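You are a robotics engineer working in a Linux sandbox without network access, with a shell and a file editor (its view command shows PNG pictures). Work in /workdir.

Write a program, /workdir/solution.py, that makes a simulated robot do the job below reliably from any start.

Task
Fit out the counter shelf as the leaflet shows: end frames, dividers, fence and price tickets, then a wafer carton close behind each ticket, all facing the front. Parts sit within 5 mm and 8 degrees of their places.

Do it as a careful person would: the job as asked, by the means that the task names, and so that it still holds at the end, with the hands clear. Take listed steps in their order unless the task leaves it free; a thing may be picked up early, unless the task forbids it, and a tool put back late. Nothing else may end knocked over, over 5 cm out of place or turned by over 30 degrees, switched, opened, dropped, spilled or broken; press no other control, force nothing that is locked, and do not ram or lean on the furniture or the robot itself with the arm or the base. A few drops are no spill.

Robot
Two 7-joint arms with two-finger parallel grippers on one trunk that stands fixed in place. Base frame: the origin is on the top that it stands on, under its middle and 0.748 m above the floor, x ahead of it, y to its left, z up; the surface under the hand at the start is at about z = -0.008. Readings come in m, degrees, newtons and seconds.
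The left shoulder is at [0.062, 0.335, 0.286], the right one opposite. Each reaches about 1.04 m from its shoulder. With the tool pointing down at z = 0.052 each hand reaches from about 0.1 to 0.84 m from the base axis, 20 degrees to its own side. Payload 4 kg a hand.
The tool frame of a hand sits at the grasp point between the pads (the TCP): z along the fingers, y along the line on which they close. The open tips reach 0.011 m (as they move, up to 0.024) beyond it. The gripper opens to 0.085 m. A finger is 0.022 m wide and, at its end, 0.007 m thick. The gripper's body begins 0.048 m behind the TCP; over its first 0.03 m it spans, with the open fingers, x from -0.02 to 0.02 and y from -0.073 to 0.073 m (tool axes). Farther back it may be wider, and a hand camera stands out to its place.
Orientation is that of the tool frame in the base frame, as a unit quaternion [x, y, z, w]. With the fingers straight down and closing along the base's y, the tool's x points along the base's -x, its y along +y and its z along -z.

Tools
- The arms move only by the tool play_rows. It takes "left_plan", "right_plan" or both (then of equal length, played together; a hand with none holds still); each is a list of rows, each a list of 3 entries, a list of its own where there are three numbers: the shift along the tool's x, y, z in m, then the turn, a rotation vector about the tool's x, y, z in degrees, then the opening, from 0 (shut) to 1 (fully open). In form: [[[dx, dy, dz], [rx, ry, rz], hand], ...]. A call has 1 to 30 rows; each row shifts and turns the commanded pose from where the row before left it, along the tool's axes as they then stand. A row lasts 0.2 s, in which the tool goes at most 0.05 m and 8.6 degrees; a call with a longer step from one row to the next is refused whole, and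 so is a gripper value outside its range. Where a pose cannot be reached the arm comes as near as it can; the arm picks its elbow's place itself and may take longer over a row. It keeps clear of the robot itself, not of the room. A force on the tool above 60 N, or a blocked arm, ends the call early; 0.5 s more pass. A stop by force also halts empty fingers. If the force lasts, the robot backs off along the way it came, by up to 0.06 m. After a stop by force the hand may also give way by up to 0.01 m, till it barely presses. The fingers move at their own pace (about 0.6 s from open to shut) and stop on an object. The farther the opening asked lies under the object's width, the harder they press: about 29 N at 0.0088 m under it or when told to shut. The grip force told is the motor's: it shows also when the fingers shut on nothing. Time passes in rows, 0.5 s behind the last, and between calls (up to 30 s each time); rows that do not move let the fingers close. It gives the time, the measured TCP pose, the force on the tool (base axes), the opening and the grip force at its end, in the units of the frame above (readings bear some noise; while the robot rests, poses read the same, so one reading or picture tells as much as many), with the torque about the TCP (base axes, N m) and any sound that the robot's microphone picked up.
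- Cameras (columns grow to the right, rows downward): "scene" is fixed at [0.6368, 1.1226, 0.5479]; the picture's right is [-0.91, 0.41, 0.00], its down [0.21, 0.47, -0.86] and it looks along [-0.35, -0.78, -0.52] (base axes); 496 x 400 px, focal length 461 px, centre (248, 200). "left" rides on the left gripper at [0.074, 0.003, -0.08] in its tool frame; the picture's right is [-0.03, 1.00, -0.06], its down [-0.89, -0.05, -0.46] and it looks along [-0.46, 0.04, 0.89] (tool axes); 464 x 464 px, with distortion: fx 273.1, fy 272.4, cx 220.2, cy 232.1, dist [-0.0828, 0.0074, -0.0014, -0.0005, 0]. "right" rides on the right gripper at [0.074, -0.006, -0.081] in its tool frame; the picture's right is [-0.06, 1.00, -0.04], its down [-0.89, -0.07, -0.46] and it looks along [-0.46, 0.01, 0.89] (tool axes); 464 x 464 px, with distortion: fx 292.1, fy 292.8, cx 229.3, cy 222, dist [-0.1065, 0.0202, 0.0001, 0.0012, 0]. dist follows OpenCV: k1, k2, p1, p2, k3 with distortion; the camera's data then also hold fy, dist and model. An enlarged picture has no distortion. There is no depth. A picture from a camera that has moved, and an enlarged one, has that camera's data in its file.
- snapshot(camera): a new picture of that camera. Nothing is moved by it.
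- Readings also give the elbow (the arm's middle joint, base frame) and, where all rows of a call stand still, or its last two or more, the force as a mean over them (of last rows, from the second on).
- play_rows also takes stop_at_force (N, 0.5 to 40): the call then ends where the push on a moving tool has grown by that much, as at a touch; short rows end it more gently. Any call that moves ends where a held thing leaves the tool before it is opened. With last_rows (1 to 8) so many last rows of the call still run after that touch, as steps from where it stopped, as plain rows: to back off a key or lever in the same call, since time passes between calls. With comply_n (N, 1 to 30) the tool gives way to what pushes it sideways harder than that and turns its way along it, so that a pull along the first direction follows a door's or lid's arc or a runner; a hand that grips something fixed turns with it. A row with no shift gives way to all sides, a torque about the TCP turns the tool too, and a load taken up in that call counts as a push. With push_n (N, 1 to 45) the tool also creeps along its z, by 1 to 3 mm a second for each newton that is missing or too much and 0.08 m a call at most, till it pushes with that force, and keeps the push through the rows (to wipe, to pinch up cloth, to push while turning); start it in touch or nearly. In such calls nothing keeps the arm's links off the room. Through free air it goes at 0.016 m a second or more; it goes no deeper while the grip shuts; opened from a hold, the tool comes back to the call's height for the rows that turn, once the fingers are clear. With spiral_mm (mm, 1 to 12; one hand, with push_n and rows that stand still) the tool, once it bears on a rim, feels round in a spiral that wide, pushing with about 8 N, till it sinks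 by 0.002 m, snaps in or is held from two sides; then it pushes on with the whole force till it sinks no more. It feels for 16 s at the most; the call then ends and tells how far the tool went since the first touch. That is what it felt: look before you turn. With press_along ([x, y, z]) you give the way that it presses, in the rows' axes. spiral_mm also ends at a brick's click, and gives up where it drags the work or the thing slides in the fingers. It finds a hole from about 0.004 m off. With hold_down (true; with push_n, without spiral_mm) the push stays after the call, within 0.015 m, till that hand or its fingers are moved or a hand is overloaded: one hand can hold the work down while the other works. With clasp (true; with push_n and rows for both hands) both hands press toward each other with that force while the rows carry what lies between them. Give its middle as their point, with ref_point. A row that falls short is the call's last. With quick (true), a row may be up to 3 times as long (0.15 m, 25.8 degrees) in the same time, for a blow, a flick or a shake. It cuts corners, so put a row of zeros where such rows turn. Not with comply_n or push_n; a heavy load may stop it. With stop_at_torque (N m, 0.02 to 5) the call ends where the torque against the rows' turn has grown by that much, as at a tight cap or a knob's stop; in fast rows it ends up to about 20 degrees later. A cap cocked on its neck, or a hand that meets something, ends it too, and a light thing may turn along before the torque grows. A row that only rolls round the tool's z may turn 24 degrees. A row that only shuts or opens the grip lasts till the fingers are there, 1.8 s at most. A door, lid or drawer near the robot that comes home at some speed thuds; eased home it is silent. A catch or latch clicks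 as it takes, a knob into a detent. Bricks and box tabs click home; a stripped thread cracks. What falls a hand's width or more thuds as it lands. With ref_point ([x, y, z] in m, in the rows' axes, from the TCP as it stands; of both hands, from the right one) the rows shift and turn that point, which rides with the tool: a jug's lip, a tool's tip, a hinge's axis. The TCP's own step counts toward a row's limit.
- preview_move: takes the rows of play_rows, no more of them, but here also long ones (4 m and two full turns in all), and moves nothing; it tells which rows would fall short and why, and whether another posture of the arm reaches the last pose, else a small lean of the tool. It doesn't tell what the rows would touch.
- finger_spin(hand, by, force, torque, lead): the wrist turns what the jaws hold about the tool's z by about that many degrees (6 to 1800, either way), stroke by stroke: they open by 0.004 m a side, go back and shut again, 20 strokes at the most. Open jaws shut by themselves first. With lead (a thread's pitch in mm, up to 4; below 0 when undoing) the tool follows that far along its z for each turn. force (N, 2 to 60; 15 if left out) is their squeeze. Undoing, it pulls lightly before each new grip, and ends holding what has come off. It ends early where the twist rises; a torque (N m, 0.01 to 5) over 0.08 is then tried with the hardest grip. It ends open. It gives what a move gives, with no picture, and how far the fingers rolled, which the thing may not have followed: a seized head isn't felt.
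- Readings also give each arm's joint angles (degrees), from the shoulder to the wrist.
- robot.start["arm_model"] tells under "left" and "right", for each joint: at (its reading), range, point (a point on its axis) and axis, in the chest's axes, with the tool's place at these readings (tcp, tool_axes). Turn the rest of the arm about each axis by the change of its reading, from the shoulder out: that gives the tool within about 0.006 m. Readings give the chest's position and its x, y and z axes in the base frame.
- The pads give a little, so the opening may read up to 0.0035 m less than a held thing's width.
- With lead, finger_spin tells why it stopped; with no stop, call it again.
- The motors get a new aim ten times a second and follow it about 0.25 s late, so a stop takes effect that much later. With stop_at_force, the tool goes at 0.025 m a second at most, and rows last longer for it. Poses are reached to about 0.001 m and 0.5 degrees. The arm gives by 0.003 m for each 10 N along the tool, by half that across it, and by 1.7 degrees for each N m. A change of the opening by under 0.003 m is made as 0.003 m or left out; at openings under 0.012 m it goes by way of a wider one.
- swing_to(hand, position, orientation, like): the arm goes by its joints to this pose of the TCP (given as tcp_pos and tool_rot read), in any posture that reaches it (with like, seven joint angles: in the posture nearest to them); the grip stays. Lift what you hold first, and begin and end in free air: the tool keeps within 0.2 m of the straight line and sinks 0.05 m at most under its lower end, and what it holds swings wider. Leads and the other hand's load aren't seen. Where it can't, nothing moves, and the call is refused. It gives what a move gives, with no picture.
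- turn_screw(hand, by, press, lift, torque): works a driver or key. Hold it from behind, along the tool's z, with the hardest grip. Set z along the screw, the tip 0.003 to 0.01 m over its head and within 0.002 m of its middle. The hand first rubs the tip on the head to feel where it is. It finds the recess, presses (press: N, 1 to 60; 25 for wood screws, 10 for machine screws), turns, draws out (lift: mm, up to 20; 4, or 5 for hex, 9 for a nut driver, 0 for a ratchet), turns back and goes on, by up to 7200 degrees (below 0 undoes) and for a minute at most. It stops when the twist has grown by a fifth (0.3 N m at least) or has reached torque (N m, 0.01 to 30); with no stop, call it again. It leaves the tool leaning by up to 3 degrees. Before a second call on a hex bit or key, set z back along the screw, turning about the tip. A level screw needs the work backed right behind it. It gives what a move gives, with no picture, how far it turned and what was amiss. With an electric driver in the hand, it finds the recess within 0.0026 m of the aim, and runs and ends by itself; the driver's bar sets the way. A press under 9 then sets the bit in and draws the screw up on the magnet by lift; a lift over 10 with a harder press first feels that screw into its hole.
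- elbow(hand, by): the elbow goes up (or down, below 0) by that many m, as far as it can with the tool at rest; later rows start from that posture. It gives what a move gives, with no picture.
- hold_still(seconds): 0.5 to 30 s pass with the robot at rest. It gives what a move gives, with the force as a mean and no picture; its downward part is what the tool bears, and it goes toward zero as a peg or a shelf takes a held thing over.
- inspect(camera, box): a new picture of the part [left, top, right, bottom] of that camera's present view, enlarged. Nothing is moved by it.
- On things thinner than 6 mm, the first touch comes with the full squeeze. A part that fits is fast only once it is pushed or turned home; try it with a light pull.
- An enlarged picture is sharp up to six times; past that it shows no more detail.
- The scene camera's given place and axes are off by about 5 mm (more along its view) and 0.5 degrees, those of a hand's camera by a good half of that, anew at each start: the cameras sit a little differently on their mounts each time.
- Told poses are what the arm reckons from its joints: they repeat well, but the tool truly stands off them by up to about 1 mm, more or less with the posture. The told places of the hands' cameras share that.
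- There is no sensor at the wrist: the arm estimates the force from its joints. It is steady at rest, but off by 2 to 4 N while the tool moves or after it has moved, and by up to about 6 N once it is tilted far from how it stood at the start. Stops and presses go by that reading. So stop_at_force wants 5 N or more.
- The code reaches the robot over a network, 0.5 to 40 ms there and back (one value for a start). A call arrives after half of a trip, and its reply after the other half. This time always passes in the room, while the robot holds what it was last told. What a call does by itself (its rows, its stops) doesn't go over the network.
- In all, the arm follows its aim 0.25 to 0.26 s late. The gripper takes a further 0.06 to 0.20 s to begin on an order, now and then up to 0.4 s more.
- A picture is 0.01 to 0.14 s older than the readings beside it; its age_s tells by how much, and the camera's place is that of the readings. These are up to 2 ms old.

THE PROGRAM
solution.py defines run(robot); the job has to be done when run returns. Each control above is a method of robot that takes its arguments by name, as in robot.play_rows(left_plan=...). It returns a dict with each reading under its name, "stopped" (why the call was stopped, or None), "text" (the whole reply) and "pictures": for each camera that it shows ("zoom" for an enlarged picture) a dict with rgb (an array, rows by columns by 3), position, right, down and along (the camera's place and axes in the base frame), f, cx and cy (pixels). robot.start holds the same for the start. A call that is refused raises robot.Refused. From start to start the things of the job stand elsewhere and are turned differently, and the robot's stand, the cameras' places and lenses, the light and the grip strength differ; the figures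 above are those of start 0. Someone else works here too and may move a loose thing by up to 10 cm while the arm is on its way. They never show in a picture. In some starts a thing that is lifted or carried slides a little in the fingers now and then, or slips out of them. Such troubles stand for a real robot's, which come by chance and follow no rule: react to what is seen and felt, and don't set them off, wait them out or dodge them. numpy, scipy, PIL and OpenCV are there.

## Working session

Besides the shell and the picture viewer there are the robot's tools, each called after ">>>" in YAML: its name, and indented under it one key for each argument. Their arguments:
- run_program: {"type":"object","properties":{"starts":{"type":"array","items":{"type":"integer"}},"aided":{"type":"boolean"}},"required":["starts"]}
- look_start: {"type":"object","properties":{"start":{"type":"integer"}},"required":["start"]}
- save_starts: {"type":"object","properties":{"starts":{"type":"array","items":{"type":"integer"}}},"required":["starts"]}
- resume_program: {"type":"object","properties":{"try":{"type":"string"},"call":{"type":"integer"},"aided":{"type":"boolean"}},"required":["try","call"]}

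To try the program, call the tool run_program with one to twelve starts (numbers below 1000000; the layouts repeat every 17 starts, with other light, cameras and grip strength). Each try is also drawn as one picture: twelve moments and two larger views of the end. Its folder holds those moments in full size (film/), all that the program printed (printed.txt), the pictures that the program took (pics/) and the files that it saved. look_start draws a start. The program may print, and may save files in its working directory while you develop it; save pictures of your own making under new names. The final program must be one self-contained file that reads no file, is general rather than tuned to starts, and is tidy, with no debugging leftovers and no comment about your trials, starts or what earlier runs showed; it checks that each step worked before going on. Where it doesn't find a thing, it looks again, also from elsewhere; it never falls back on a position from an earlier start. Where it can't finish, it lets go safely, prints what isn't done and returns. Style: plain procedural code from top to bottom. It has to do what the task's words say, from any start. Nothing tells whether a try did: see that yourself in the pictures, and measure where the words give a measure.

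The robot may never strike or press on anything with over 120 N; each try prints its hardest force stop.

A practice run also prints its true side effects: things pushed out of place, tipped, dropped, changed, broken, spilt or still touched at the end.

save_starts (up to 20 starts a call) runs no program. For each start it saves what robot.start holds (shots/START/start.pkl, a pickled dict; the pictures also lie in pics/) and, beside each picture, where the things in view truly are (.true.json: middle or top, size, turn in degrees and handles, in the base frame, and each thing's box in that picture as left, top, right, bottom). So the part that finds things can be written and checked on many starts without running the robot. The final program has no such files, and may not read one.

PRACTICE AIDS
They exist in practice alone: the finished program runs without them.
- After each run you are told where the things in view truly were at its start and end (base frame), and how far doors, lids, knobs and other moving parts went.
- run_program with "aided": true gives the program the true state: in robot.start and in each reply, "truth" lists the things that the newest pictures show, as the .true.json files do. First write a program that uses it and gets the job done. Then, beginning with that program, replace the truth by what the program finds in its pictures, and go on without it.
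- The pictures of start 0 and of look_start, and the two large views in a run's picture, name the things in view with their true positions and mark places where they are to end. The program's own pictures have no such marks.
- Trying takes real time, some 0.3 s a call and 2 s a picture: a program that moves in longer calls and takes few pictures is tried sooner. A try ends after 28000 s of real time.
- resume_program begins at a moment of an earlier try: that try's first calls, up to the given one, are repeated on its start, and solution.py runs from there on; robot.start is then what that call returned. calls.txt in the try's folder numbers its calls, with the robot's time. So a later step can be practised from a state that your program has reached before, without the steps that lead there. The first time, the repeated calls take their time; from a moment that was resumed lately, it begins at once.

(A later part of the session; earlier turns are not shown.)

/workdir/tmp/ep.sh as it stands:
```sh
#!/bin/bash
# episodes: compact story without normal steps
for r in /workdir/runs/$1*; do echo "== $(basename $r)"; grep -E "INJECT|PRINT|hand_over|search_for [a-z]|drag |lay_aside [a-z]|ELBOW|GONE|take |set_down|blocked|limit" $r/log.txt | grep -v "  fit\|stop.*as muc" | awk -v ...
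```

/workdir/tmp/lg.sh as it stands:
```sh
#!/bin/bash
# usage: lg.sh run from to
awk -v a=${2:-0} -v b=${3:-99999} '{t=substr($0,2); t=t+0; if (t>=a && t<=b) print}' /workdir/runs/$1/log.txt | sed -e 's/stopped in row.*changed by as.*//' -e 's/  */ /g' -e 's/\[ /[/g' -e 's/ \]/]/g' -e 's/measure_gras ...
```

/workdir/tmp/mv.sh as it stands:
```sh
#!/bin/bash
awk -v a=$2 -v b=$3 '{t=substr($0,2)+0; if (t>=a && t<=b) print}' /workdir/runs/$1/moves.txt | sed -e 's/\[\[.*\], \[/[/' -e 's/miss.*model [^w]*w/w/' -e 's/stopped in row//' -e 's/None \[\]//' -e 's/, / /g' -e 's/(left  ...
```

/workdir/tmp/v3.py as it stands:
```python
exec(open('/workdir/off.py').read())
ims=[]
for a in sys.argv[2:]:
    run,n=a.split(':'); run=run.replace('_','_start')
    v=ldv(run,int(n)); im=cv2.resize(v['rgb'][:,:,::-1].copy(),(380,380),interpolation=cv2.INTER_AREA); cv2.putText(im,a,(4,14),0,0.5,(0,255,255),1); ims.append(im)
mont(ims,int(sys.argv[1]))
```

>>> run_program:
  starts: [2007,2008,2009,2010,2011,2012,2013,2014,2015,2016]
  aided: true

```text
start 2007: the program ran to its end; ended at 2509 s after 1630 calls; force stops 0; side effects: wj wafers yellow broken; picture: runs/030_start2007/film.png
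truly, at the start (base frame, m): counter shelf middle [0.35, 0.327, 0.082], turned -131.0 degrees; wire fence middle [0.589, 0.628, 0.035], turned -36.0 degrees; tall end frame middle [0.632, 0.466, 0.058], turned -126.0 degrees; tall end frame middle [0.58, 0.504, 0.058], turned -126.0 degrees; low wire divider middle [0.526, 0.544, 0.037], turned -126.0 degrees; low wire divider middle [0.474, 0.582, 0.037], turned -126.0 degrees; low wire divider middle [0.423, 0.62, 0.037], turned -126.0 degrees; red price ticket middle [0.085, 0.228, 0.031], turned 50.0 degrees; raspberry wafer carton middle [0.165, 0.034, 0.071], turned -130.0 degrees; yellow price ticket middle [0.059, 0.124, 0.031], turned 50.0 degrees; honey wafer carton middle [0.112, 0.079, 0.071], turned -130.0 degrees; green price ticket middle [0.121, 0.197, 0.031], turned 50.0 degrees; pandan wafer carton middle [0.174, 0.152, 0.071], turned 50.0 degrees; purple price ticket middle [0.022, 0.155, 0.031], turned 50.0 degrees; taro wafer carton middle [0.227, 0.107, 0.071], turned 50.0 degrees; counter shelf leaflet middle [0.561, 0.061, 0.132], turned -139.0 degrees
truly, at the end (base frame, m): counter shelf middle [0.35, 0.327, 0.082], turned -131.0 degrees; wire fence middle [0.335, 0.43, 0.048], turned 49.0 degrees; tall end frame middle [0.252, 0.186, 0.086], turned 139.0 degrees; tall end frame middle [0.474, 0.439, 0.086], turned 139.0 degrees; low wire divider middle [0.42, 0.378, 0.065], turned -41.0 degrees; low wire divider middle [0.365, 0.315, 0.065], turned -41.0 degrees; low wire divider middle [0.31, 0.253, 0.065], turned 139.0 degrees; red price ticket middle [0.363, 0.48, 0.035], turned -131.0 degrees; raspberry wafer carton middle [0.166, 0.033, 0.071], turned -130.0 degrees; yellow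 price ticket middle [0.309, 0.418, 0.035], turned -131.0 degrees; honey wafer carton middle [0.304, 0.188, 0.141], turned 48.0 degrees; green price ticket middle [0.254, 0.356, 0.035], turned -132.0 degrees; pandan wafer carton middle [0.338, 0.284, 0.057], turned -131.0 degrees; purple price ticket middle [0.198, 0.293, 0.035], turned -131.0 degrees; taro wafer carton middle [0.228, 0.105, 0.071], turned 49.0 degrees; counter shelf leaflet middle [0.561, 0.061, 0.132], turned -139.0 degrees
^^^^^^^^^^^^^^^^^^^^^^^^^^^^^^
RuntimeError: dev time limit

start 2008: the program ran to its end; ended at 2506 s after 1733 calls; force stops 0; side effects: none; picture: runs/030_start2008/film.png
truly, at the start (base frame, m): counter shelf middle [0.389, 0.354, 0.069], turned -136.0 degrees; wire fence middle [0.575, 0.656, 0.028], turned -29.0 degrees; tall end frame middle [0.63, 0.518, 0.048], turned -119.0 degrees; tall end frame middle [0.581, 0.545, 0.048], turned -119.0 degrees; low wire divider middle [0.528, 0.574, 0.03], turned -119.0 degrees; low wire divider middle [0.479, 0.602, 0.03], turned -119.0 degrees; low wire divider middle [0.429, 0.629, 0.03], turned -119.0 degrees; red price ticket middle [0.077, 0.147, 0.024], turned -132.0 degrees; raspberry wafer carton middle [0.122, 0.105, 0.059], turned -132.0 degrees; yellow price ticket middle [0.134, 0.209, 0.024], turned 48.0 degrees; honey wafer carton middle [0.167, 0.064, 0.059], turned 48.0 degrees; green price ticket middle [0.102, 0.238, 0.024], turned 48.0 degrees; pandan wafer carton middle [0.225, 0.127, 0.059], turned -132.0 degrees; purple price ticket middle [0.045, 0.175, 0.024], turned -132.0 degrees; taro wafer carton middle [0.179, 0.168, 0.059], turned 48.0 degrees; counter shelf leaflet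 middle [0.581, 0.077, 0.129], turned -118.0 degrees
truly, at the end (base frame, m): counter shelf middle [0.39, 0.354, 0.069], turned -136.0 degrees; wire fence middle [0.351, 0.393, 0.053], turned 44.0 degrees; tall end frame middle [0.296, 0.239, 0.073], turned 134.0 degrees; tall end frame middle [0.508, 0.446, 0.073], turned 134.0 degrees; low wire divider middle [0.455, 0.395, 0.054], turned 134.0 degrees; low wire divider middle [0.401, 0.341, 0.056], turned 135.0 degrees; low wire divider middle [0.349, 0.29, 0.054], turned 134.0 degrees; red price ticket middle [0.412, 0.49, 0.028], turned -136.0 degrees; raspberry wafer carton middle [0.455, 0.453, 0.086], turned -129.0 degrees; yellow price ticket middle [0.343, 0.384, 0.044], turned -46.0 degrees; honey wafer carton middle [0.406, 0.409, 0.113], turned -129.0 degrees; green price ticket middle [0.305, 0.386, 0.028], turned -136.0 degrees; pandan wafer carton middle [0.224, 0.126, 0.059], turned -132.0 degrees; purple price ticket middle [0.253, 0.334, 0.028], turned -136.0 degrees; taro wafer carton middle [0.387, 0.304, 0.084], turned 47.0 degrees; counter shelf leaflet middle [0.581, 0.077, 0.129], turned -118.0 degrees
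^^^^^^^^^^^^^^^^^^^^^^^^^^^^^^
RuntimeError: dev time limit

start 2009: the program ran to its end; ended at 2507 s after 1781 calls; force stops 0; side effects: wj wafers purple was dropped, not set down; wj fence was dropped, not set down; wj wafers yellow was dropped, not set down; picture: runs/030_start2009/film.png
truly, at the start (base frame, m): counter shelf middle [0.342, 0.341, 0.07], turned -122.0 degrees; wire fence middle [0.581, 0.63, 0.026], turned -25.0 degrees; tall end frame middle [0.651, 0.489, 0.048], turned -115.0 degrees; tall end frame middle [0.596, 0.514, 0.048], turned -115.0 degrees; low wire divider middle [0.538, 0.54, 0.028], turned -115.0 degrees; low wire divider middle [0.483, 0.565, 0.028], turned -115.0 degrees; low wire divider middle [0.429, 0.591, 0.028], turned -115.0 degrees; raspberry wafer carton middle [0.167, 0.046, 0.059], turned 47.0 degrees; yellow price ticket middle [0.132, 0.201, 0.022], turned 47.0 degrees; honey wafer carton middle [0.228, 0.113, 0.059], turned 47.0 degrees; green price ticket middle [0.071, 0.135, 0.022], turned -133.0 degrees; pandan wafer carton middle [0.18, 0.157, 0.059], turned -133.0 degrees; purple price ticket middle [0.099, 0.232, 0.022], turned -133.0 degrees; taro wafer carton middle [0.119, 0.091, 0.059], turned 47.0 degrees; drilled block middle [0.55, 0.563, 0.002], turned -115.0 degrees; counter shelf leaflet middle [0.61, 0.113, 0.125], turned -119.0 degrees
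truly, at the end (base frame, m): counter shelf middle [0.342, 0.341, 0.07], turned -122.0 degrees; wire fence middle [0.295, 0.371, 0.052], turned 58.0 degrees; tall end frame middle [0.276, 0.201, 0.074], turned 148.0 degrees; tall end frame middle [0.442, 0.467, 0.074], turned 148.0 degrees; low wire divider middle [0.398, 0.396, 0.054], turned 148.0 degrees; low wire divider middle [0.356, 0.329, 0.058], turned 148.0 degrees; low wire divider middle [0.316, 0.264, 0.054], turned 148.0 degrees; red price ticket middle [0.331, 0.486, 0.026], turned -122.0 degrees; raspberry wafer carton middle [0.374, 0.445, 0.093], turned -121.0 degrees; yellow price ticket middle [0.289, 0.419, 0.026], turned -122.0 degrees; honey wafer carton middle [0.231, 0.122, 0.043], turned 49.0 degrees; green price ticket middle [0.249, 0.354, 0.026], turned -122.0 degrees; pandan wafer carton middle [0.309, 0.225, 0.085], turned -123.0 degrees; purple price ticket middle [0.207, 0.286, 0.026], turned -122.0 degrees; taro wafer carton middle [0.381, 0.37, 0.078], turned 148.0 degrees; delivery insert middle [0.138, 0.136, 0.003], turned -133.0 degrees
^^^^^^^^^^^^^^^^^^^^^^^^^^^^^^
RuntimeError: dev time limit

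start 2010: the program ran to its end; ended at 2503 s after 1623 calls; force stops 0; side effects: wj ticket yellow on the floor; picture: runs/030_start2010/film.png
truly, at the start (base frame, m): counter shelf middle [0.397, 0.38, 0.072], turned -153.0 degrees; wire fence middle [0.661, 0.638, 0.029], turned -62.0 degrees; tall end frame middle [0.632, 0.485, 0.05], turned -152.0 degrees; tall end frame middle [0.604, 0.537, 0.05], turned -152.0 degrees; low wire divider middle [0.574, 0.593, 0.03], turned -152.0 degrees; low wire divider middle [0.546, 0.645, 0.03], turned -152.0 degrees; low wire divider middle [0.518, 0.697, 0.03], turned -152.0 degrees; red price ticket middle [0.072, 0.228, 0.024], turned 42.0 degrees; raspberry wafer carton middle [0.144, 0.147, 0.061], turned 42.0 degrees; yellow price ticket middle [0.102, 0.195, 0.024], turned 42.0 degrees; honey wafer carton middle [0.254, 0.158, 0.061], turned 42.0 degrees; green price ticket middle [0.139, 0.287, 0.024], turned 42.0 degrees; pandan wafer carton middle [0.187, 0.099, 0.061], turned 42.0 degrees; purple price ticket middle [0.168, 0.254, 0.024], turned 42.0 degrees; taro wafer carton middle [0.211, 0.206, 0.061], turned 40.0 degrees; drilled block middle [0.596, 0.603, 0.004], turned -152.0 degrees
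truly, at the end (base frame, m): counter shelf middle [0.397, 0.38, 0.072], turned -153.0 degrees; wire fence middle [0.424, 0.471, 0.04], turned 24.0 degrees; tall end frame middle [0.54, 0.433, 0.075], turned -63.0 degrees; tall end frame middle [0.266, 0.294, 0.075], turned 117.0 degrees; low wire divider middle [0.475, 0.4, 0.056], turned 117.0 degrees; low wire divider middle [0.336, 0.33, 0.056], turned -63.0 degrees; low wire divider middle [0.403, 0.364, 0.056], turned 117.0 degrees; red price ticket middle [0.462, 0.509, 0.028], turned -153.0 degrees; raspberry wafer carton middle [0.308, 0.297, 0.087], turned 27.0 degrees; honey wafer carton middle [0.253, 0.16, 0.061], turned 43.0 degrees; green price ticket middle [0.324, 0.439, 0.028], turned -153.0 degrees; pandan wafer carton middle [0.188, 0.1, 0.061], turned 43.0 degrees; purple price ticket middle [0.255, 0.403, 0.028], turned -153.0 degrees; taro wafer carton middle [0.448, 0.369, 0.087], turned 27.0 degrees; counter shelf leaflet middle [0.592, 0.098, 0.128], turned -133.0 degrees; delivery insert middle [0.167, 0.188, 0.005], turned -137.0 degrees
^^^^^^^^^^^^^^^^^^^^^^^^^^^^^^
RuntimeError: dev time limit

start 2011: the program ran to its end; ended at 2393 s after 1589 calls; force stops 0; side effects: none; picture: runs/030_start2011/film.png
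truly, at the start (base frame, m): counter shelf middle [0.372, 0.355, 0.076], turned -131.0 degrees; wire fence middle [0.601, 0.671, 0.03], turned -30.0 degrees; tall end frame middle [0.66, 0.514, 0.053], turned -120.0 degrees; tall end frame middle [0.605, 0.546, 0.053], turned -120.0 degrees; low wire divider middle [0.547, 0.58, 0.032], turned -120.0 degrees; low wire divider middle [0.491, 0.612, 0.032], turned -120.0 degrees; low wire divider middle [0.436, 0.644, 0.032], turned -120.0 degrees; red price ticket middle [0.076, 0.159, 0.025], turned 48.0 degrees; raspberry wafer carton middle [0.243, 0.139, 0.065], turned 49.0 degrees; yellow price ticket middle [0.04, 0.19, 0.025], turned -131.0 degrees; honey wafer carton middle [0.18, 0.067, 0.065], turned 49.0 degrees; green price ticket middle [0.139, 0.231, 0.025], turned -131.0 degrees; pandan wafer carton middle [0.191, 0.185, 0.065], turned 49.0 degrees; purple price ticket middle [0.103, 0.262, 0.025], turned -131.0 degrees; taro wafer carton middle [0.128, 0.113, 0.065], turned 49.0 degrees; drilled block middle [0.561, 0.602, 0.004], turned -120.0 degrees
truly, at the end (base frame, m): counter shelf middle [0.372, 0.355, 0.076], turned -131.0 degrees; wire fence middle [0.326, 0.395, 0.058], turned -131.0 degrees; tall end frame middle [0.277, 0.218, 0.081], turned 139.0 degrees; tall end frame middle [0.495, 0.464, 0.081], turned 139.0 degrees; low wire divider middle [0.443, 0.406, 0.059], turned -41.0 degrees; low wire divider middle [0.386, 0.342, 0.059], turned -41.0 degrees; low wire divider middle [0.332, 0.28, 0.059], turned -41.0 degrees; red price ticket middle [0.386, 0.509, 0.029], turned -131.0 degrees; raspberry wafer carton middle [0.432, 0.469, 0.093], turned -131.0 degrees; yellow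 price ticket middle [0.331, 0.447, 0.029], turned -131.0 degrees; honey wafer carton middle [0.377, 0.407, 0.093], turned -132.0 degrees; green price ticket middle [0.276, 0.385, 0.029], turned -131.0 degrees; pandan wafer carton middle [0.322, 0.344, 0.093], turned -131.0 degrees; purple price ticket middle [0.221, 0.321, 0.029], turned -132.0 degrees; taro wafer carton middle [0.268, 0.281, 0.093], turned -132.0 degrees

start 2012: the program ran to its end; ended at 2158 s after 1466 calls; force stops 0; side effects: wj wafers red was dropped, not set down; wj fence was dropped, not set down; wj wafers green was dropped, not set down; picture: runs/030_start2012/film.png
truly, at the start (base frame, m): counter shelf middle [0.359, 0.369, 0.072], turned -136.0 degrees; wire fence middle [0.639, 0.643, 0.027], turned -43.0 degrees; tall end frame middle [0.661, 0.482, 0.049], turned -133.0 degrees; tall end frame middle [0.616, 0.524, 0.049], turned -133.0 degrees; low wire divider middle [0.568, 0.569, 0.028], turned -133.0 degrees; low wire divider middle [0.523, 0.611, 0.028], turned -133.0 degrees; low wire divider middle [0.477, 0.653, 0.028], turned -133.0 degrees; red price ticket middle [0.049, 0.201, 0.022], turned 46.0 degrees; raspberry wafer carton middle [0.13, 0.122, 0.061], turned 45.0 degrees; yellow price ticket middle [0.147, 0.236, 0.022], turned 46.0 degrees; honey wafer carton middle [0.243, 0.142, 0.061], turned -134.0 degrees; green price ticket middle [0.113, 0.268, 0.022], turned 46.0 degrees; pandan wafer carton middle [0.179, 0.075, 0.061], turned 46.0 degrees; purple price ticket middle [0.082, 0.169, 0.022], turned 46.0 degrees; taro wafer carton middle [0.195, 0.189, 0.061], turned 46.0 degrees; drilled block middle [0.586, 0.587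, 0.001], turned -133.0 degrees
truly, at the end (base frame, m): counter shelf middle [0.359, 0.369, 0.072], turned -136.0 degrees; wire fence middle [0.319, 0.411, 0.053], turned 44.0 degrees; tall end frame middle [0.257, 0.243, 0.076], turned 134.0 degrees; tall end frame middle [0.486, 0.466, 0.076], turned 134.0 degrees; low wire divider middle [0.315, 0.3, 0.055], turned -46.0 degrees; low wire divider middle [0.43, 0.412, 0.055], turned 134.0 degrees; low wire divider middle [0.374, 0.357, 0.055], turned 134.0 degrees; red price ticket middle [0.384, 0.517, 0.026], turned -136.0 degrees; raspberry wafer carton middle [0.425, 0.474, 0.088], turned -136.0 degrees; yellow price ticket middle [0.327, 0.461, 0.026], turned -136.0 degrees; honey wafer carton middle [0.368, 0.418, 0.088], turned -135.0 degrees; green price ticket middle [0.269, 0.405, 0.026], turned -136.0 degrees; pandan wafer carton middle [0.31, 0.364, 0.088], turned -136.0 degrees; purple price ticket middle [0.21, 0.349, 0.026], turned -136.0 degrees; taro wafer carton middle [0.252, 0.307, 0.088], turned -136.0 degrees

start 2013: the program ran to its end; ended at 2506 s after 1444 calls; force stops 0; side effects: wj wafers red broken; wj wafers red is still touched; picture: runs/030_start2013/film.png
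truly, at the start (base frame, m): counter shelf middle [0.383, 0.273, 0.071], turned -133.0 degrees; wire fence middle [0.631, 0.541, 0.028], turned -34.0 degrees; tall end frame middle [0.677, 0.392, 0.05], turned -124.0 degrees; tall end frame middle [0.627, 0.425, 0.05], turned -124.0 degrees; low wire divider middle [0.575, 0.46, 0.03], turned -124.0 degrees; low wire divider middle [0.526, 0.493, 0.03], turned -124.0 degrees; low wire divider middle [0.477, 0.527, 0.03], turned -124.0 degrees; red price ticket middle [0.067, 0.23, 0.024], turned 43.0 degrees; raspberry wafer carton middle [0.076, 0.089, 0.061], turned 43.0 degrees; yellow price ticket middle [0.032, 0.136, 0.024], turned 43.0 degrees; honey wafer carton middle [0.141, 0.15, 0.061], turned 43.0 degrees; green price ticket middle [0.002, 0.169, 0.024], turned 43.0 degrees; pandan wafer carton middle [0.12, 0.042, 0.061], turned 43.0 degrees; purple price ticket middle [0.097, 0.197, 0.024], turned 43.0 degrees; taro wafer carton middle [0.185, 0.103, 0.061], turned -135.0 degrees; counter shelf leaflet middle [0.567, 0.005, 0.128], turned -156.0 degrees
truly, at the end (base frame, m): counter shelf middle [0.383, 0.273, 0.071], turned -133.0 degrees; wire fence middle [0.342, 0.311, 0.054], turned -133.0 degrees; tall end frame middle [0.5, 0.371, 0.075], turned 137.0 degrees; tall end frame middle [0.292, 0.15, 0.075], turned 137.0 degrees; low wire divider middle [0.396, 0.261, 0.055], turned 137.0 degrees; low wire divider middle [0.448, 0.317, 0.055], turned 137.0 degrees; low wire divider middle [0.344, 0.206, 0.055], turned 137.0 degrees; red price ticket middle [0.401, 0.416, 0.028], turned -133.0 degrees; raspberry wafer carton middle [0.228, -0.19, 0.008], turned 143.0 degrees; yellow price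 ticket middle [0.266, 0.228, 0.036], turned 40.0 degrees; honey wafer carton middle [0.327, 0.166, 0.087], turned 46.0 degrees; green price ticket middle [0.293, 0.303, 0.028], turned -133.0 degrees; pandan wafer carton middle [0.118, 0.045, 0.061], turned 43.0 degrees; purple price ticket middle [0.241, 0.246, 0.028], turned -133.0 degrees; taro wafer carton middle [0.183, 0.106, 0.061], turned -135.0 degrees; delivery insert middle [0.096, 0.133, 0.005], turned -137.0 degrees
^^^^^^^^^^^^^^^^^^^^^^^^^^^^^^
RuntimeError: dev time limit

start 2014: the program ran to its end; ended at 2505 s after 1610 calls; force stops 0; side effects: wj fence on the floor; picture: runs/030_start2014/film.png
truly, at the start (base frame, m): counter shelf middle [0.366, 0.354, 0.071], turned -138.0 degrees; wire fence middle [0.672, 0.557, 0.028], turned -53.0 degrees; tall end frame middle [0.666, 0.401, 0.049], turned -143.0 degrees; tall end frame middle [0.63, 0.448, 0.049], turned -143.0 degrees; low wire divider middle [0.593, 0.496, 0.029], turned -143.0 degrees; low wire divider middle [0.558, 0.542, 0.029], turned -143.0 degrees; low wire divider middle [0.522, 0.59, 0.029], turned -143.0 degrees; red price ticket middle [0.162, 0.231, 0.023], turned 41.0 degrees; raspberry wafer carton middle [0.138, 0.125, 0.06], turned 41.0 degrees; yellow price ticket middle [0.133, 0.265, 0.023], turned 41.0 degrees; honey wafer carton middle [0.18, 0.077, 0.06], turned -139.0 degrees; green price ticket middle [0.095, 0.173, 0.023], turned 41.0 degrees; pandan wafer carton middle [0.204, 0.183, 0.06], turned -139.0 degrees; purple price ticket middle [0.066, 0.206, 0.023], turned 41.0 degrees; taro wafer carton middle [0.246, 0.135, 0.06], turned 41.0 degrees; delivery insert middle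 [0.161, 0.165, 0.005], turned -139.0 degrees
truly, at the end (base frame, m): counter shelf middle [0.433, 0.293, 0.071], turned -172.0 degrees; tall end frame middle [0.28, 0.254, 0.075], turned 98.0 degrees; tall end frame middle [0.591, 0.297, 0.075], turned 98.0 degrees; low wire divider middle [0.549, 0.271, 0.051], turned 128.0 degrees; low wire divider middle [0.359, 0.265, 0.055], turned 98.0 degrees; low wire divider middle [0.51, 0.286, 0.055], turned 98.0 degrees; red price ticket middle [0.164, 0.233, 0.023], turned 41.0 degrees; raspberry wafer carton middle [0.474, 0.26, 0.086], turned -173.0 degrees; yellow price ticket middle [0.46, 0.382, 0.027], turned -172.0 degrees; honey wafer carton middle [0.18, 0.079, 0.06], turned -139.0 degrees; green price ticket middle [0.545, 0.351, 0.037], turned -16.0 degrees; pandan wafer carton middle [0.323, 0.244, 0.086], turned -172.0 degrees; purple price ticket middle [0.307, 0.361, 0.027], turned -172.0 degrees; taro wafer carton middle [0.248, 0.136, 0.06], turned 41.0 degrees; drilled block middle [0.619, 0.514, 0.004], turned -142.0 degrees
^^^^^^^^^^^^^^^^^^^^^^^^^^^^^^
RuntimeError: dev time limit

start 2015: the program ran to its end; ended at 2129 s after 1417 calls; force stops 0; side effects: none; picture: runs/030_start2015/film.png
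truly, at the start (base frame, m): counter shelf middle [0.368, 0.366, 0.07], turned -142.0 degrees; wire fence middle [0.635, 0.636, 0.028], turned -43.0 degrees; tall end frame middle [0.658, 0.483, 0.049], turned -133.0 degrees; tall end frame middle [0.614, 0.524, 0.049], turned -133.0 degrees; low wire divider middle [0.569, 0.566, 0.029], turned -133.0 degrees; low wire divider middle [0.525, 0.605, 0.029], turned -133.0 degrees; low wire divider middle [0.482, 0.645, 0.029], turned -133.0 degrees; red price ticket middle [0.118, 0.268, 0.023], turned 46.0 degrees; raspberry wafer carton middle [0.179, 0.085, 0.06], turned 46.0 degrees; yellow price ticket middle [0.088, 0.174, 0.023], turned -134.0 degrees; honey wafer carton middle [0.241, 0.148, 0.06], turned 46.0 degrees; green price ticket middle [0.15, 0.237, 0.023], turned 46.0 degrees; pandan wafer carton middle [0.133, 0.129, 0.06], turned 46.0 degrees; purple price ticket middle [0.056, 0.205, 0.023], turned 46.0 degrees; taro wafer carton middle [0.195, 0.192, 0.06], turned 46.0 degrees; counter shelf leaflet middle [0.576, 0.083, 0.127], turned -142.0 degrees
truly, at the end (base frame, m): counter shelf middle [0.368, 0.366, 0.07], turned -142.0 degrees; wire fence middle [0.325, 0.488, -0.003], turned 39.0 degrees; tall end frame middle [0.502, 0.448, 0.074], turned 128.0 degrees; tall end frame middle [0.257, 0.257, 0.074], turned 128.0 degrees; low wire divider middle [0.438, 0.398, 0.055], turned 128.0 degrees; low wire divider middle [0.317, 0.304, 0.055], turned 128.0 degrees; red price ticket middle [0.408, 0.503, 0.027], turned -142.0 degrees; raspberry wafer carton middle [0.441, 0.458, 0.085], turned -142.0 degrees; yellow price ticket middle [0.347, 0.455, 0.027], turned -142.0 degrees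; honey wafer carton middle [0.381, 0.412, 0.085], turned -142.0 degrees; green price ticket middle [0.287, 0.409, 0.027], turned -142.0 degrees; pandan wafer carton middle [0.32, 0.364, 0.085], turned -142.0 degrees; purple price ticket middle [0.225, 0.362, 0.027], turned -142.0 degrees; taro wafer carton middle [0.261, 0.317, 0.085], turned -142.0 degrees; counter shelf leaflet middle [0.576, 0.083, 0.127], turned -142.0 degrees

start 2016: the program ran to its end; ended at 2414 s after 1603 calls; force stops 0; side effects: none; picture: runs/030_start2016/film.png
truly, at the start (base frame, m): counter shelf middle [0.369, 0.299, 0.066], turned -132.0 degrees; wire fence middle [0.604, 0.561, 0.023], turned -42.0 degrees; tall end frame middle [0.63, 0.409, 0.044], turned -132.0 degrees; tall end frame middle [0.586, 0.448, 0.044], turned -132.0 degrees; low wire divider middle [0.539, 0.489, 0.025], turned -132.0 degrees; low wire divider middle [0.495, 0.528, 0.025], turned -132.0 degrees; low wire divider middle [0.451, 0.567, 0.025], turned -132.0 degrees; red price ticket middle [0.027, 0.199, 0.019], turned 39.0 degrees; raspberry wafer carton middle [0.134, 0.065, 0.055], turned 39.0 degrees; yellow price ticket middle [0.124, 0.22, 0.019], turned -141.0 degrees; honey wafer carton middle [0.203, 0.12, 0.055], turned 39.0 degrees; green price ticket middle [0.096, 0.254, 0.019], turned -142.0 degrees; pandan wafer carton middle [0.095, 0.115, 0.055], turned -141.0 degrees; purple price ticket middle [0.055, 0.165, 0.019], turned -141.0 degrees; taro wafer carton middle [0.163, 0.17, 0.055], turned -141.0 degrees; counter shelf leaflet middle [0.51, 0.004, 0.123], turned -153.0 degrees
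truly, at the end (base frame, m): counter shelf middle [0.369, 0.299, 0.066], turned -132.0 degrees; wire fence middle [0.327, 0.337, 0.049], turned 48.0 degrees; tall end frame middle [0.483, 0.4, 0.07], turned 138.0 degrees; tall end frame middle [0.279, 0.171, 0.07], turned 138.0 degrees; low wire divider middle [0.435, 0.346, 0.05], turned -42.0 degrees; low wire divider middle [0.331, 0.229, 0.05], turned 138.0 degrees; low wire divider middle [0.384, 0.289, 0.05], turned 138.0 degrees; red price ticket middle [0.383, 0.441, 0.023], turned -132.0 degrees; raspberry wafer carton middle [0.425, 0.404, 0.081], turned -132.0 degrees; yellow price ticket middle [0.332, 0.383, 0.023], turned -132.0 degrees; honey wafer carton middle [0.374, 0.348, 0.081], turned -132.0 degrees; green price ticket middle [0.281, 0.327, 0.023], turned -132.0 degrees; pandan wafer carton middle [0.324, 0.291, 0.081], turned -132.0 degrees; purple price ticket middle [0.23, 0.27, 0.023], turned -132.0 degrees; taro wafer carton middle [0.273, 0.233, 0.081], turned -132.0 degrees; counter shelf leaflet middle [0.51, 0.004, 0.123], turned -153.0 degrees
```

```bash
cd /workdir; sed -i 's/grep -v .^!dropped./grep -v "^!dropped\\|^ELB\\|^stop . tk\\|^SHELF"/' tmp/ep.sh; tmp/ep.sh 030_ | sed -E 's/DROP;!SLIP;srch;/D:/; s/ho ([a-zA-Z]+) ([LR]);tk \1 \2;/H\2 /g; s/!no hand could get at it./!nohand/g; s/!it cannot be made out in the fing/!unseen/g; s/!it has swung round in the fingers/!swung/g; s/!it was not found./!nf/g; s/!it is not where it was./!moved/g; s/!the fingers did not get hold of i/!nohold/g; s/!it does not go in./!noin/g; s/ if world.*/LIMIT/; s/fence/F/g'
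```

```text
== 030_start2007
E E D tk D;sd D L
293v53 D:tk D;!nohold;tk D;HL sd D R;D tk gC;sd gC R
576v89 D:tk gC;!nohold;tk gC;drag gC;!nohand;srch;tk gC;!nohold;tk gC;drag gC;!nohand;yC !unseen;!SLIP;srch;tk yC;HL sd yC R;!unseen;sd yC R;!unseen;!SLIP;srch;tk yC;!nohold;tk yC;!nohold;tk yC;!nohold;pT tk gT;sd gT L
1768v192 D:tk gT;!the L hand was stopped (the arm w;HL HR HL sd gT R;tk rT;sd rT L
2171v226 D:tk rT;HL sd rT R;yT tk F;sd F L
2482v261 D:LIMIT
== 030_start2008
E E D D tk D;sd D L
340v62 D:D rC pC pT tk gT;sd gT L
675v122 D:tk gT;ho gT R;!the R hand did not arrive (the he;!SLIP;srch;tk gT;HR sd gT L;tk gT;HL sd gT R;rT tk yT;sd yT L
1176v180 D:tk yT;!nohold;tk yT;!nohold;tk yT;!nohold;tk yT;!nohold;tk yT;!nohold;tk yT;rC !nohand;tk yT;HL HR ho yT L;!the L hand did not arrive (out of;lay_aside yT L;tk F;sd F L
1811v235 D:tk F;!nohold;tk F;!nohold;tk F;HL sd F R;rC tk yC;sd yC L
2198v279 D:tk yC;HL sd yC R;srch;tk yC;LIMIT
== 030_start2009
E E D D tk D;sd D L
332v62 D:tk D;HL HR sd D L;gC tk pC;sd pC L
641v102 D:pC !noin;sd pC L;!unseen;sd pC L;!noin;sd pC L;!unseen;sd pC L;!noin;sd pC L;!unseen;sd pC L;!noin;lay_aside pC L;tk pT;sd pT R
1171v201 D:tk pT;HR sd pT L;gT tk rT;sd rT L
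1406v233 D:rT stop L look_at short;rT yT tk F;sd F L
1652v269 D:tk F;HL sd F R;rC !noin;sd rC L;!swung;HL sd rC R;!swung;HR HL sd rC R;!it is the wrong way round.;HR sd rC L;!swung;sd rC L;tk yC;sd yC L
2425v357 D:tk yC;LIMIT
== 030_start2010
E E D D tk D;sd D L
314v62 D:tk D;ho D L;stop R look_at short;!the R hand did not arrive (the ar;HL HR HL sd D R;tk pC;sd pC L
613v95 D:pC rC tk pT;sd pT L
860v138 D:tk pT;drag pT;!nohand;tk pT;HR sd pT L;gT rT tk yT;sd yT L
1221v182 D:srch;!nf;srch;!nf;srch;srch;srch;!nf;tk F;sd F L
2483v354 D:LIMIT
== 030_start2011
E E D D tk D;sd D L
340v62 D:tk D;HL sd D R;gC tk pC;sd pC L
563v98 D:tk pC;HR sd pC L;PRINT Held up: the delivery insert;pT tk gT;sd gT R
995v147 D:tk gT;HL sd gT R;rT tk yT;!moved;tk yT;sd yT L
1269v183 D:tk yT;HR sd yT L;tk yT;HL HR !the L hand did not arrive (out of;HR sd yT L;tk F;sd F L
1731v229 D:F tk rC;sd rC L
1906v248 D:tk rC;HL HR sd rC L;yC gC pC PRINT The shelf is fitted out.;
== 030_start2012
E E D D tk D;sd D L
321v62 D:tk D;HL HR sd D L;pC tk rC;sd rC R
597v102 D:tk rC;!nohold;tk rC;drag rC;!nohand;srch;tk rC;HR sd rC L;tk pT;sd pT R
1045v152 D:tk pT;HL sd pT R;gT tk rT;sd rT L
1265v184 D:rT rT yT tk F;sd F L
1497v221 D:tk F;HL sd F R;rC yC tk gC;sd gC L
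1825v270 D:tk gC;HR sd gC L;pC PRINT The shelf is fitted out.;
== 030_start2013
E E D tk D;sd D L
275v53 D:D tk rC;sd rC R
401v72 D:tk rC;ho rC L;!the L hand did not arrive (the he;!SLIP;srch;tk rC;!moved;tk rC;drag rC;!nohand;srch;tk rC;drag rC;!nohand;tk rC;stop R approach short;!the R hand did not arrive (the ar;tk rC;drag rC;!nohand;tk rC;!nohold;tk rC;drag rC;!nohand;yC tk pT;sd pT R
1162v142 D:tk pT;HR sd pT L;gT rT tk yT;sd yT L
1452v183 D:tk yT;srch;tk rC;!moved;tk rC;drag rC;!nohand;tk rC;!nohold;tk rC;drag rC;!nohand;tk rC;!moved;stop R look_at short;tk rC;drag rC;!nohand;tk rC;!nohold;!nohand;tk yT;drag yT;!nohand;tk yT;!nohold;tk yT;!nohold;tk yT;!nohold;tk yT;!nohold;tk yT;!nohold;tk F;sd F L
2247v249 D:tk F;HL sd F R;tk rC;drag rC;LIMIT
== 030_start2014
E E D tk D;sd D L
291v53 D:tk D;!nohold;tk D;drag D;!nohand;srch;D !swung;sd D L;!swung;HL HR sd D L;!swung;!SLIP;D !the shelf has been moved.;sd D L;gC rC pT tk gT;sd gT L
1157v170 D:tk gT;!moved;tk gT;drag gT;!nohand;srch;tk gT;!nohold;tk gT;!nohold;tk gT;!nohold;tk gT;!nohold;tk gT;!nohold;tk rT;!nohand;tk rT;!nohand;tk rT;!nohand;tk rT;!nohand;tk rT;!nohand;tk rT;!nohand;tk rT;!nohand;tk yT;sd yT L
1715v231 D:yT !swung;HL sd yT R;!it is the wrong way round.;HR sd yT L;tk F;!moved;srch;!nf;srch;LIMIT
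== 030_start2015
E E D D tk D;sd D L
327v62 D:tk gC;sd gC R
419v72 D:tk gC;HR sd gC L;pC pT tk gT;sd gT L
836v128 D:tk gT;HR HL sd gT R;tk rT;sd rT L
1118v155 D:tk rT;HR !nohold;HR sd rT L;yT tk F;sd F L
1437v194 D:tk F;!nohold;tk F;drag F;!nohand;tk F;!nohold;tk F;drag F;!nohand;tk F;!nohold;tk F;drag F;!nohand;tk F;!nohold;tk rC;sd rC L
1806v226 D:rC yC gC pC PRINT Not done: F.;
== 030_start2016
E E tk D;sd D L
241v44 D:tk D;!nohold;tk D;drag D;!nohand;tk D;HL sd D R;!the R hand was stopped (out of re;D D D gC tk pC;sd pC R
709v115 D:tk pC;drag pC;!nohand;srch;tk pC;HR HL sd pC R;PRINT Held up: the delivery insert;pT tk gT;sd gT R
1338v180 D:tk gT;HR HL sd gT R;rT tk yT;!moved;tk yT;sd yT R
1721v220 D:yT tk F;sd F L
1894v239 D:tk F;!moved;F tk rC;sd rC L
2097v262 D:rC yC gC pC PRINT The shelf is fitted out.;
```

```bash
cd /workdir; grep -h "stop.*blocked" runs/030*/log.txt runs/029*/log.txt | sed 's/  */ /g; s/stopped in row//' | cut -c1-170; python3 tmp/tr.py 030_start2014 | grep -E "shelf|block"; for r in 2007 2008 2013 2014 2015; do echo $r $(grep -h "not get hold" runs/030_start$r/log.txt | sed 's/\].*//; s/.* v//'); done; grep -h "not go in" runs/030_start2009/log.txt | cut -c1-16 | tr '\n' ' '; tmp/lg.sh 030_start2014 440 800 | grep -E "take div|took|set_down|swung|SLIP|slipped|stop|moved" | cut -c1-110
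```

```text
[1868.5 v202] stop left take short [-7.5 7.3 7. ] F [-0.9, 0.0, 1.5]  9 (left hand): the arm was blocked (arm near the other 
[1868.5 v202] PRINT The green ticket: the left hand was stopped ( 9 (left hand): the arm was blocked (arm near the other arm); the commanded pose is now the measured one)
[1494.6 v243] stop left look_at short [ 120.2 -168.2 -157.4] F [-0.9, 1.3, 2.0]  11 (left hand): the arm was blocked (arm near the other
[392.7 v74] stop right look_at short [ 36.3 -12.2 -14.2] F [1.3, 1.7, -0.4]  9 (right hand): the arm was blocked (upper arm on somet
[392.7 v74] PRINT The divider: the right hand did not arrive ( 9 (right hand): the arm was blocked (upper arm on something outside); the commanded pose is now the measure
[859.0 v112] stop right approach short [ -2. -3.5 -25.5] F [1.3, 1.6, -0.4]  23 (right hand): the arm was blocked; the commanded pos
[859.0 v112] PRINT The red carton: the right hand did not arrive ( 23 (right hand): the arm was blocked; the commanded pose is now the measured one).
[1863.7 v221] stop right look_at short [ 32. -60.4 -17.6] F [1.4, 2.2, 0.0]  15 (right hand): the arm was blocked (upper arm on some
   v109-110(818s) shelf [67, -61, 0] yaw-34 tilt0
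   v109-111(836s) block [7, 3, 0] yaw+1 tilt0
2007 63 100 116 165 169 173
2008 190 194 198 202 206 245 249
2013 119 212 225 232 236 240 244 248
2014 63 196 200 204 208 212
2015 169 204 211 218 225
[795.1 v131] PRI [892.6 v152] PRI [984.2 v173] PRI [1086.0 v194] PR [1943.6 v310] PR [630.5 v96] take divider 
[647.9 v97] took left [127. 10. -0.] depth 0.028 w 0.0039/0.0039 36.3
[647.9 v97] set_down divider left [-0. 49. 30.]
[663.3 v99] PRINT The divider: it has swung round in the fingers.
[663.3 v99] set_down divider left [-0. 49. 30.]
[691.7 v101] PRINT The divider: it has swung round in the fingers.
[731.6 v104] take divider left
[750.8 v105] took right [89. -26. 1.] depth 0.026 w 0.0039/0.0039 35.8
[779.8 v108] take divider right
```

```bash
cd /workdir; tmp/lg.sh 030_start2014 630 825 | grep -vE "fit mg m 0.[0-5]|look_" | cut -c1-125 | tail -32; tmp/mv.sh 030_start2014 795 820;  awk '{t=substr($0,2)+0; if (t>=384 && t<=393) print}' runs/030_start2010/moves.txt | sed -e 's/miss[^q]*q/ q/; s/w 0.*//' | cut -c1-330; python3 tmp/v3.py 4 030_2014:97 030_2014:98 030_2014:103 030_2014:110 030_2008:190 030_2013:232 030_2014:196 030_2015:204 030_2007:100 030_2007:165 030_2009:115 030_2009:300
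```

```text
[630.5 v96] fit examine m 0.53 s 0.97 [3.2 13.5 -10.7] [-17.8 2.4 0.3] TRUE [-116.9 -101.5 -21.6] yaw -90 tilt 5/4
[630.5 v96] fit fs:examine m 0.88 s 0.86 [0.8 0.2 -1.7] [-1.4 0. 0.] TRUE [-117.8 -98.8 1.1] yaw -90 tilt 5/1
[630.5 v96] take divider 
[639.6 v97] fit take m 1.00 s 0.70 [-2.6 0.5 -0.] [-0.1 0. 0.2] TRUE [-115.5 -99. 0.8] yaw -90 tilt 5/1
[647.9 v97] took left [127. 10. -0.] depth 0.028 w 0.0039/0.0039 36.3
[647.9 v97] set_down divider left [-0. 49. 30.]
[663.3 v99] fit mg m 0.66 s 0.63 [8.3 1.1 -0.4] [1.6 31.9 -1.1] TRUE [-51.4 68.1 -55.1] yaw -178 tilt 4/29
[663.3 v99] fit mg m 0.63 s 0.70 [1.1 0.2 5.] [1.7 0.6 -1.] TRUE [-39.8 69.1 -53.8] yaw -178 tilt 4/30
[663.3 v99] PRINT The divider: it has swung round in the fingers.
[663.3 v99] set_down divider left [-0. 49. 30.]
[691.7 v101] fit mg m 0.71 s 0.65 [-12.4 -0.1 5.1] [-3.3 14.4 -0.2] TRUE [48.7 -69. -29.8] yaw 3 tilt 4/44
[691.7 v101] fit mg m 0.67 s 0.65 [-9.4 -1.2 5.5] [-0.9 -14.8 -0.3] TRUE [48.4 -68.5 -25.9] yaw 4 tilt 4/45
[691.7 v101] PRINT The divider: it has swung round in the fingers.
[691.7 v101] hand_over divider left [-37. 63. 186.]
[731.6 v104] fit mg m 0.71 s 0.41 [0.6 0.2 0.5] [0.7 1.6 -0.1] TRUE [-100.8 19.1 -109.9] yaw -137 tilt 4/35
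[731.6 v104] take divider left
[741.0 v105] fit take m 0.91 s 0.45 [0. -1. 0.2] [0.2 0.2 -0.5] TRUE [-100.7 19.1 -110.4] yaw -137 tilt 4/35
[750.8 v105] took right [89. -26. 1.] depth 0.026 w 0.0039/0.0039 35.8
[750.8 v105] hand_over divider right [-35. 55. 184.]
[779.8 v108] fit mg m 0.84 s 0.69 [1.9 0. 18.1] [1.6 26.9 0.6] TRUE [-101. 14.9 -109.6] yaw -110 tilt 4/34
[779.8 v108] fit mg m 0.83 s 0.67 [0.5 0.3 -2.4] [1.7 -2.5 1.] TRUE [-102.4 14.1 -110.8] yaw -110 tilt 4/33
[779.8 v108] fit mg m 0.88 s 0.74 [-1. 0.1 -26.6] [1.2 -32.7 1.6] TRUE [-92.8 14.8 -110.1] yaw -110 tilt 4/33
[779.8 v108] take divider right
[790.9 v109] fit take m 0.89 s 0.57 [1.3 1.4 0.4] [1.2 -0. 2.1] TRUE [-103.1 14. -111.9] yaw -113 tilt 4/33
[800.5 v109] took left [65. 33. -0.] depth 0.028 w 0.0039/0.0039 36.3
[800.5 v109] set_down divider left [-0. 49. 30.]
[818.5 v110] fit mg m 0.66 s 0.72 [-5.1 -0.3 -3.9] [-0.1 14.2 -0.1] TRUE [-114.1 -55.5 -70.7] yaw -35 tilt 0/14
[818.5 v110] PRINT The divider: it has swung round in the fingers.
[818.5 v110] PRINT The divider slipped out of the fingers.
[818.5 v110] take divider 
[796.4 v109] l [0.423 0.398 0.217 65.163 33.037 -0.127]] w 0.0039 36.1 F [0.6 0.6 0.8] 
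[797.6 v109] r [0.395 0.34 0.236 61.14 -31.63 0.611]] w 0.014 0.1 F [-2.0 -1.1 -1.4] 
[800.5 v109] r [[0.385 0.319 0.274 59.647 -31.325 0.089]] w 0.014 0.2 F [-1.1 -0.1 -0.3] 
[804.9 v109] r [0.3 -0.1 0.37 45.0 -0.0 -0.0]] w 0.014 0.1 F [-1.9 0.1 -2.0] 
[810.2 v109] l [0.39 0.328 0.122 -48.163 -0.0 -0.0]] w 0.0094 40.0 F [0.3 5.7 3.3] 
[811.7 v109] r [0.3 -0.1 0.37 45.134 0.018 0.255]] w 0.0846 0.1 F [-2.1 -0.3 -2.9] 
[817.5 v109] r [0.306 0.173 0.241 180.0 15.0 -15.0]] w 0.0846 0.0 F [-4.1 -0.2 -0.4] 
[386.5 v73] r [[0.325, 0.262, 0.32, 29.877, -30.144, -15.206], [0.307, 0.256, 0.299, 90.0, -30.0, -30.0], [0.307, 0.256, 0.299, 90.0, -30.0, -30.0]]  q [63.0, 24.2, -17.4, 93.4, 48.2, 33.9, -12.4] model (-4, 43) 
[392.7 v74] r [[0.306, 0.255, 0.299, 89.965, -30.115, -29.774], [0.433, 0.212, 0.253, 120.0, -45.0, -0.0], [0.433, 0.212, 0.253, 120.0, -45.0, -0.0]]  q [26.8, 36.5, -28.9, 81.8, -22.6, 41.3, 81.8] model (97, 80) 
```

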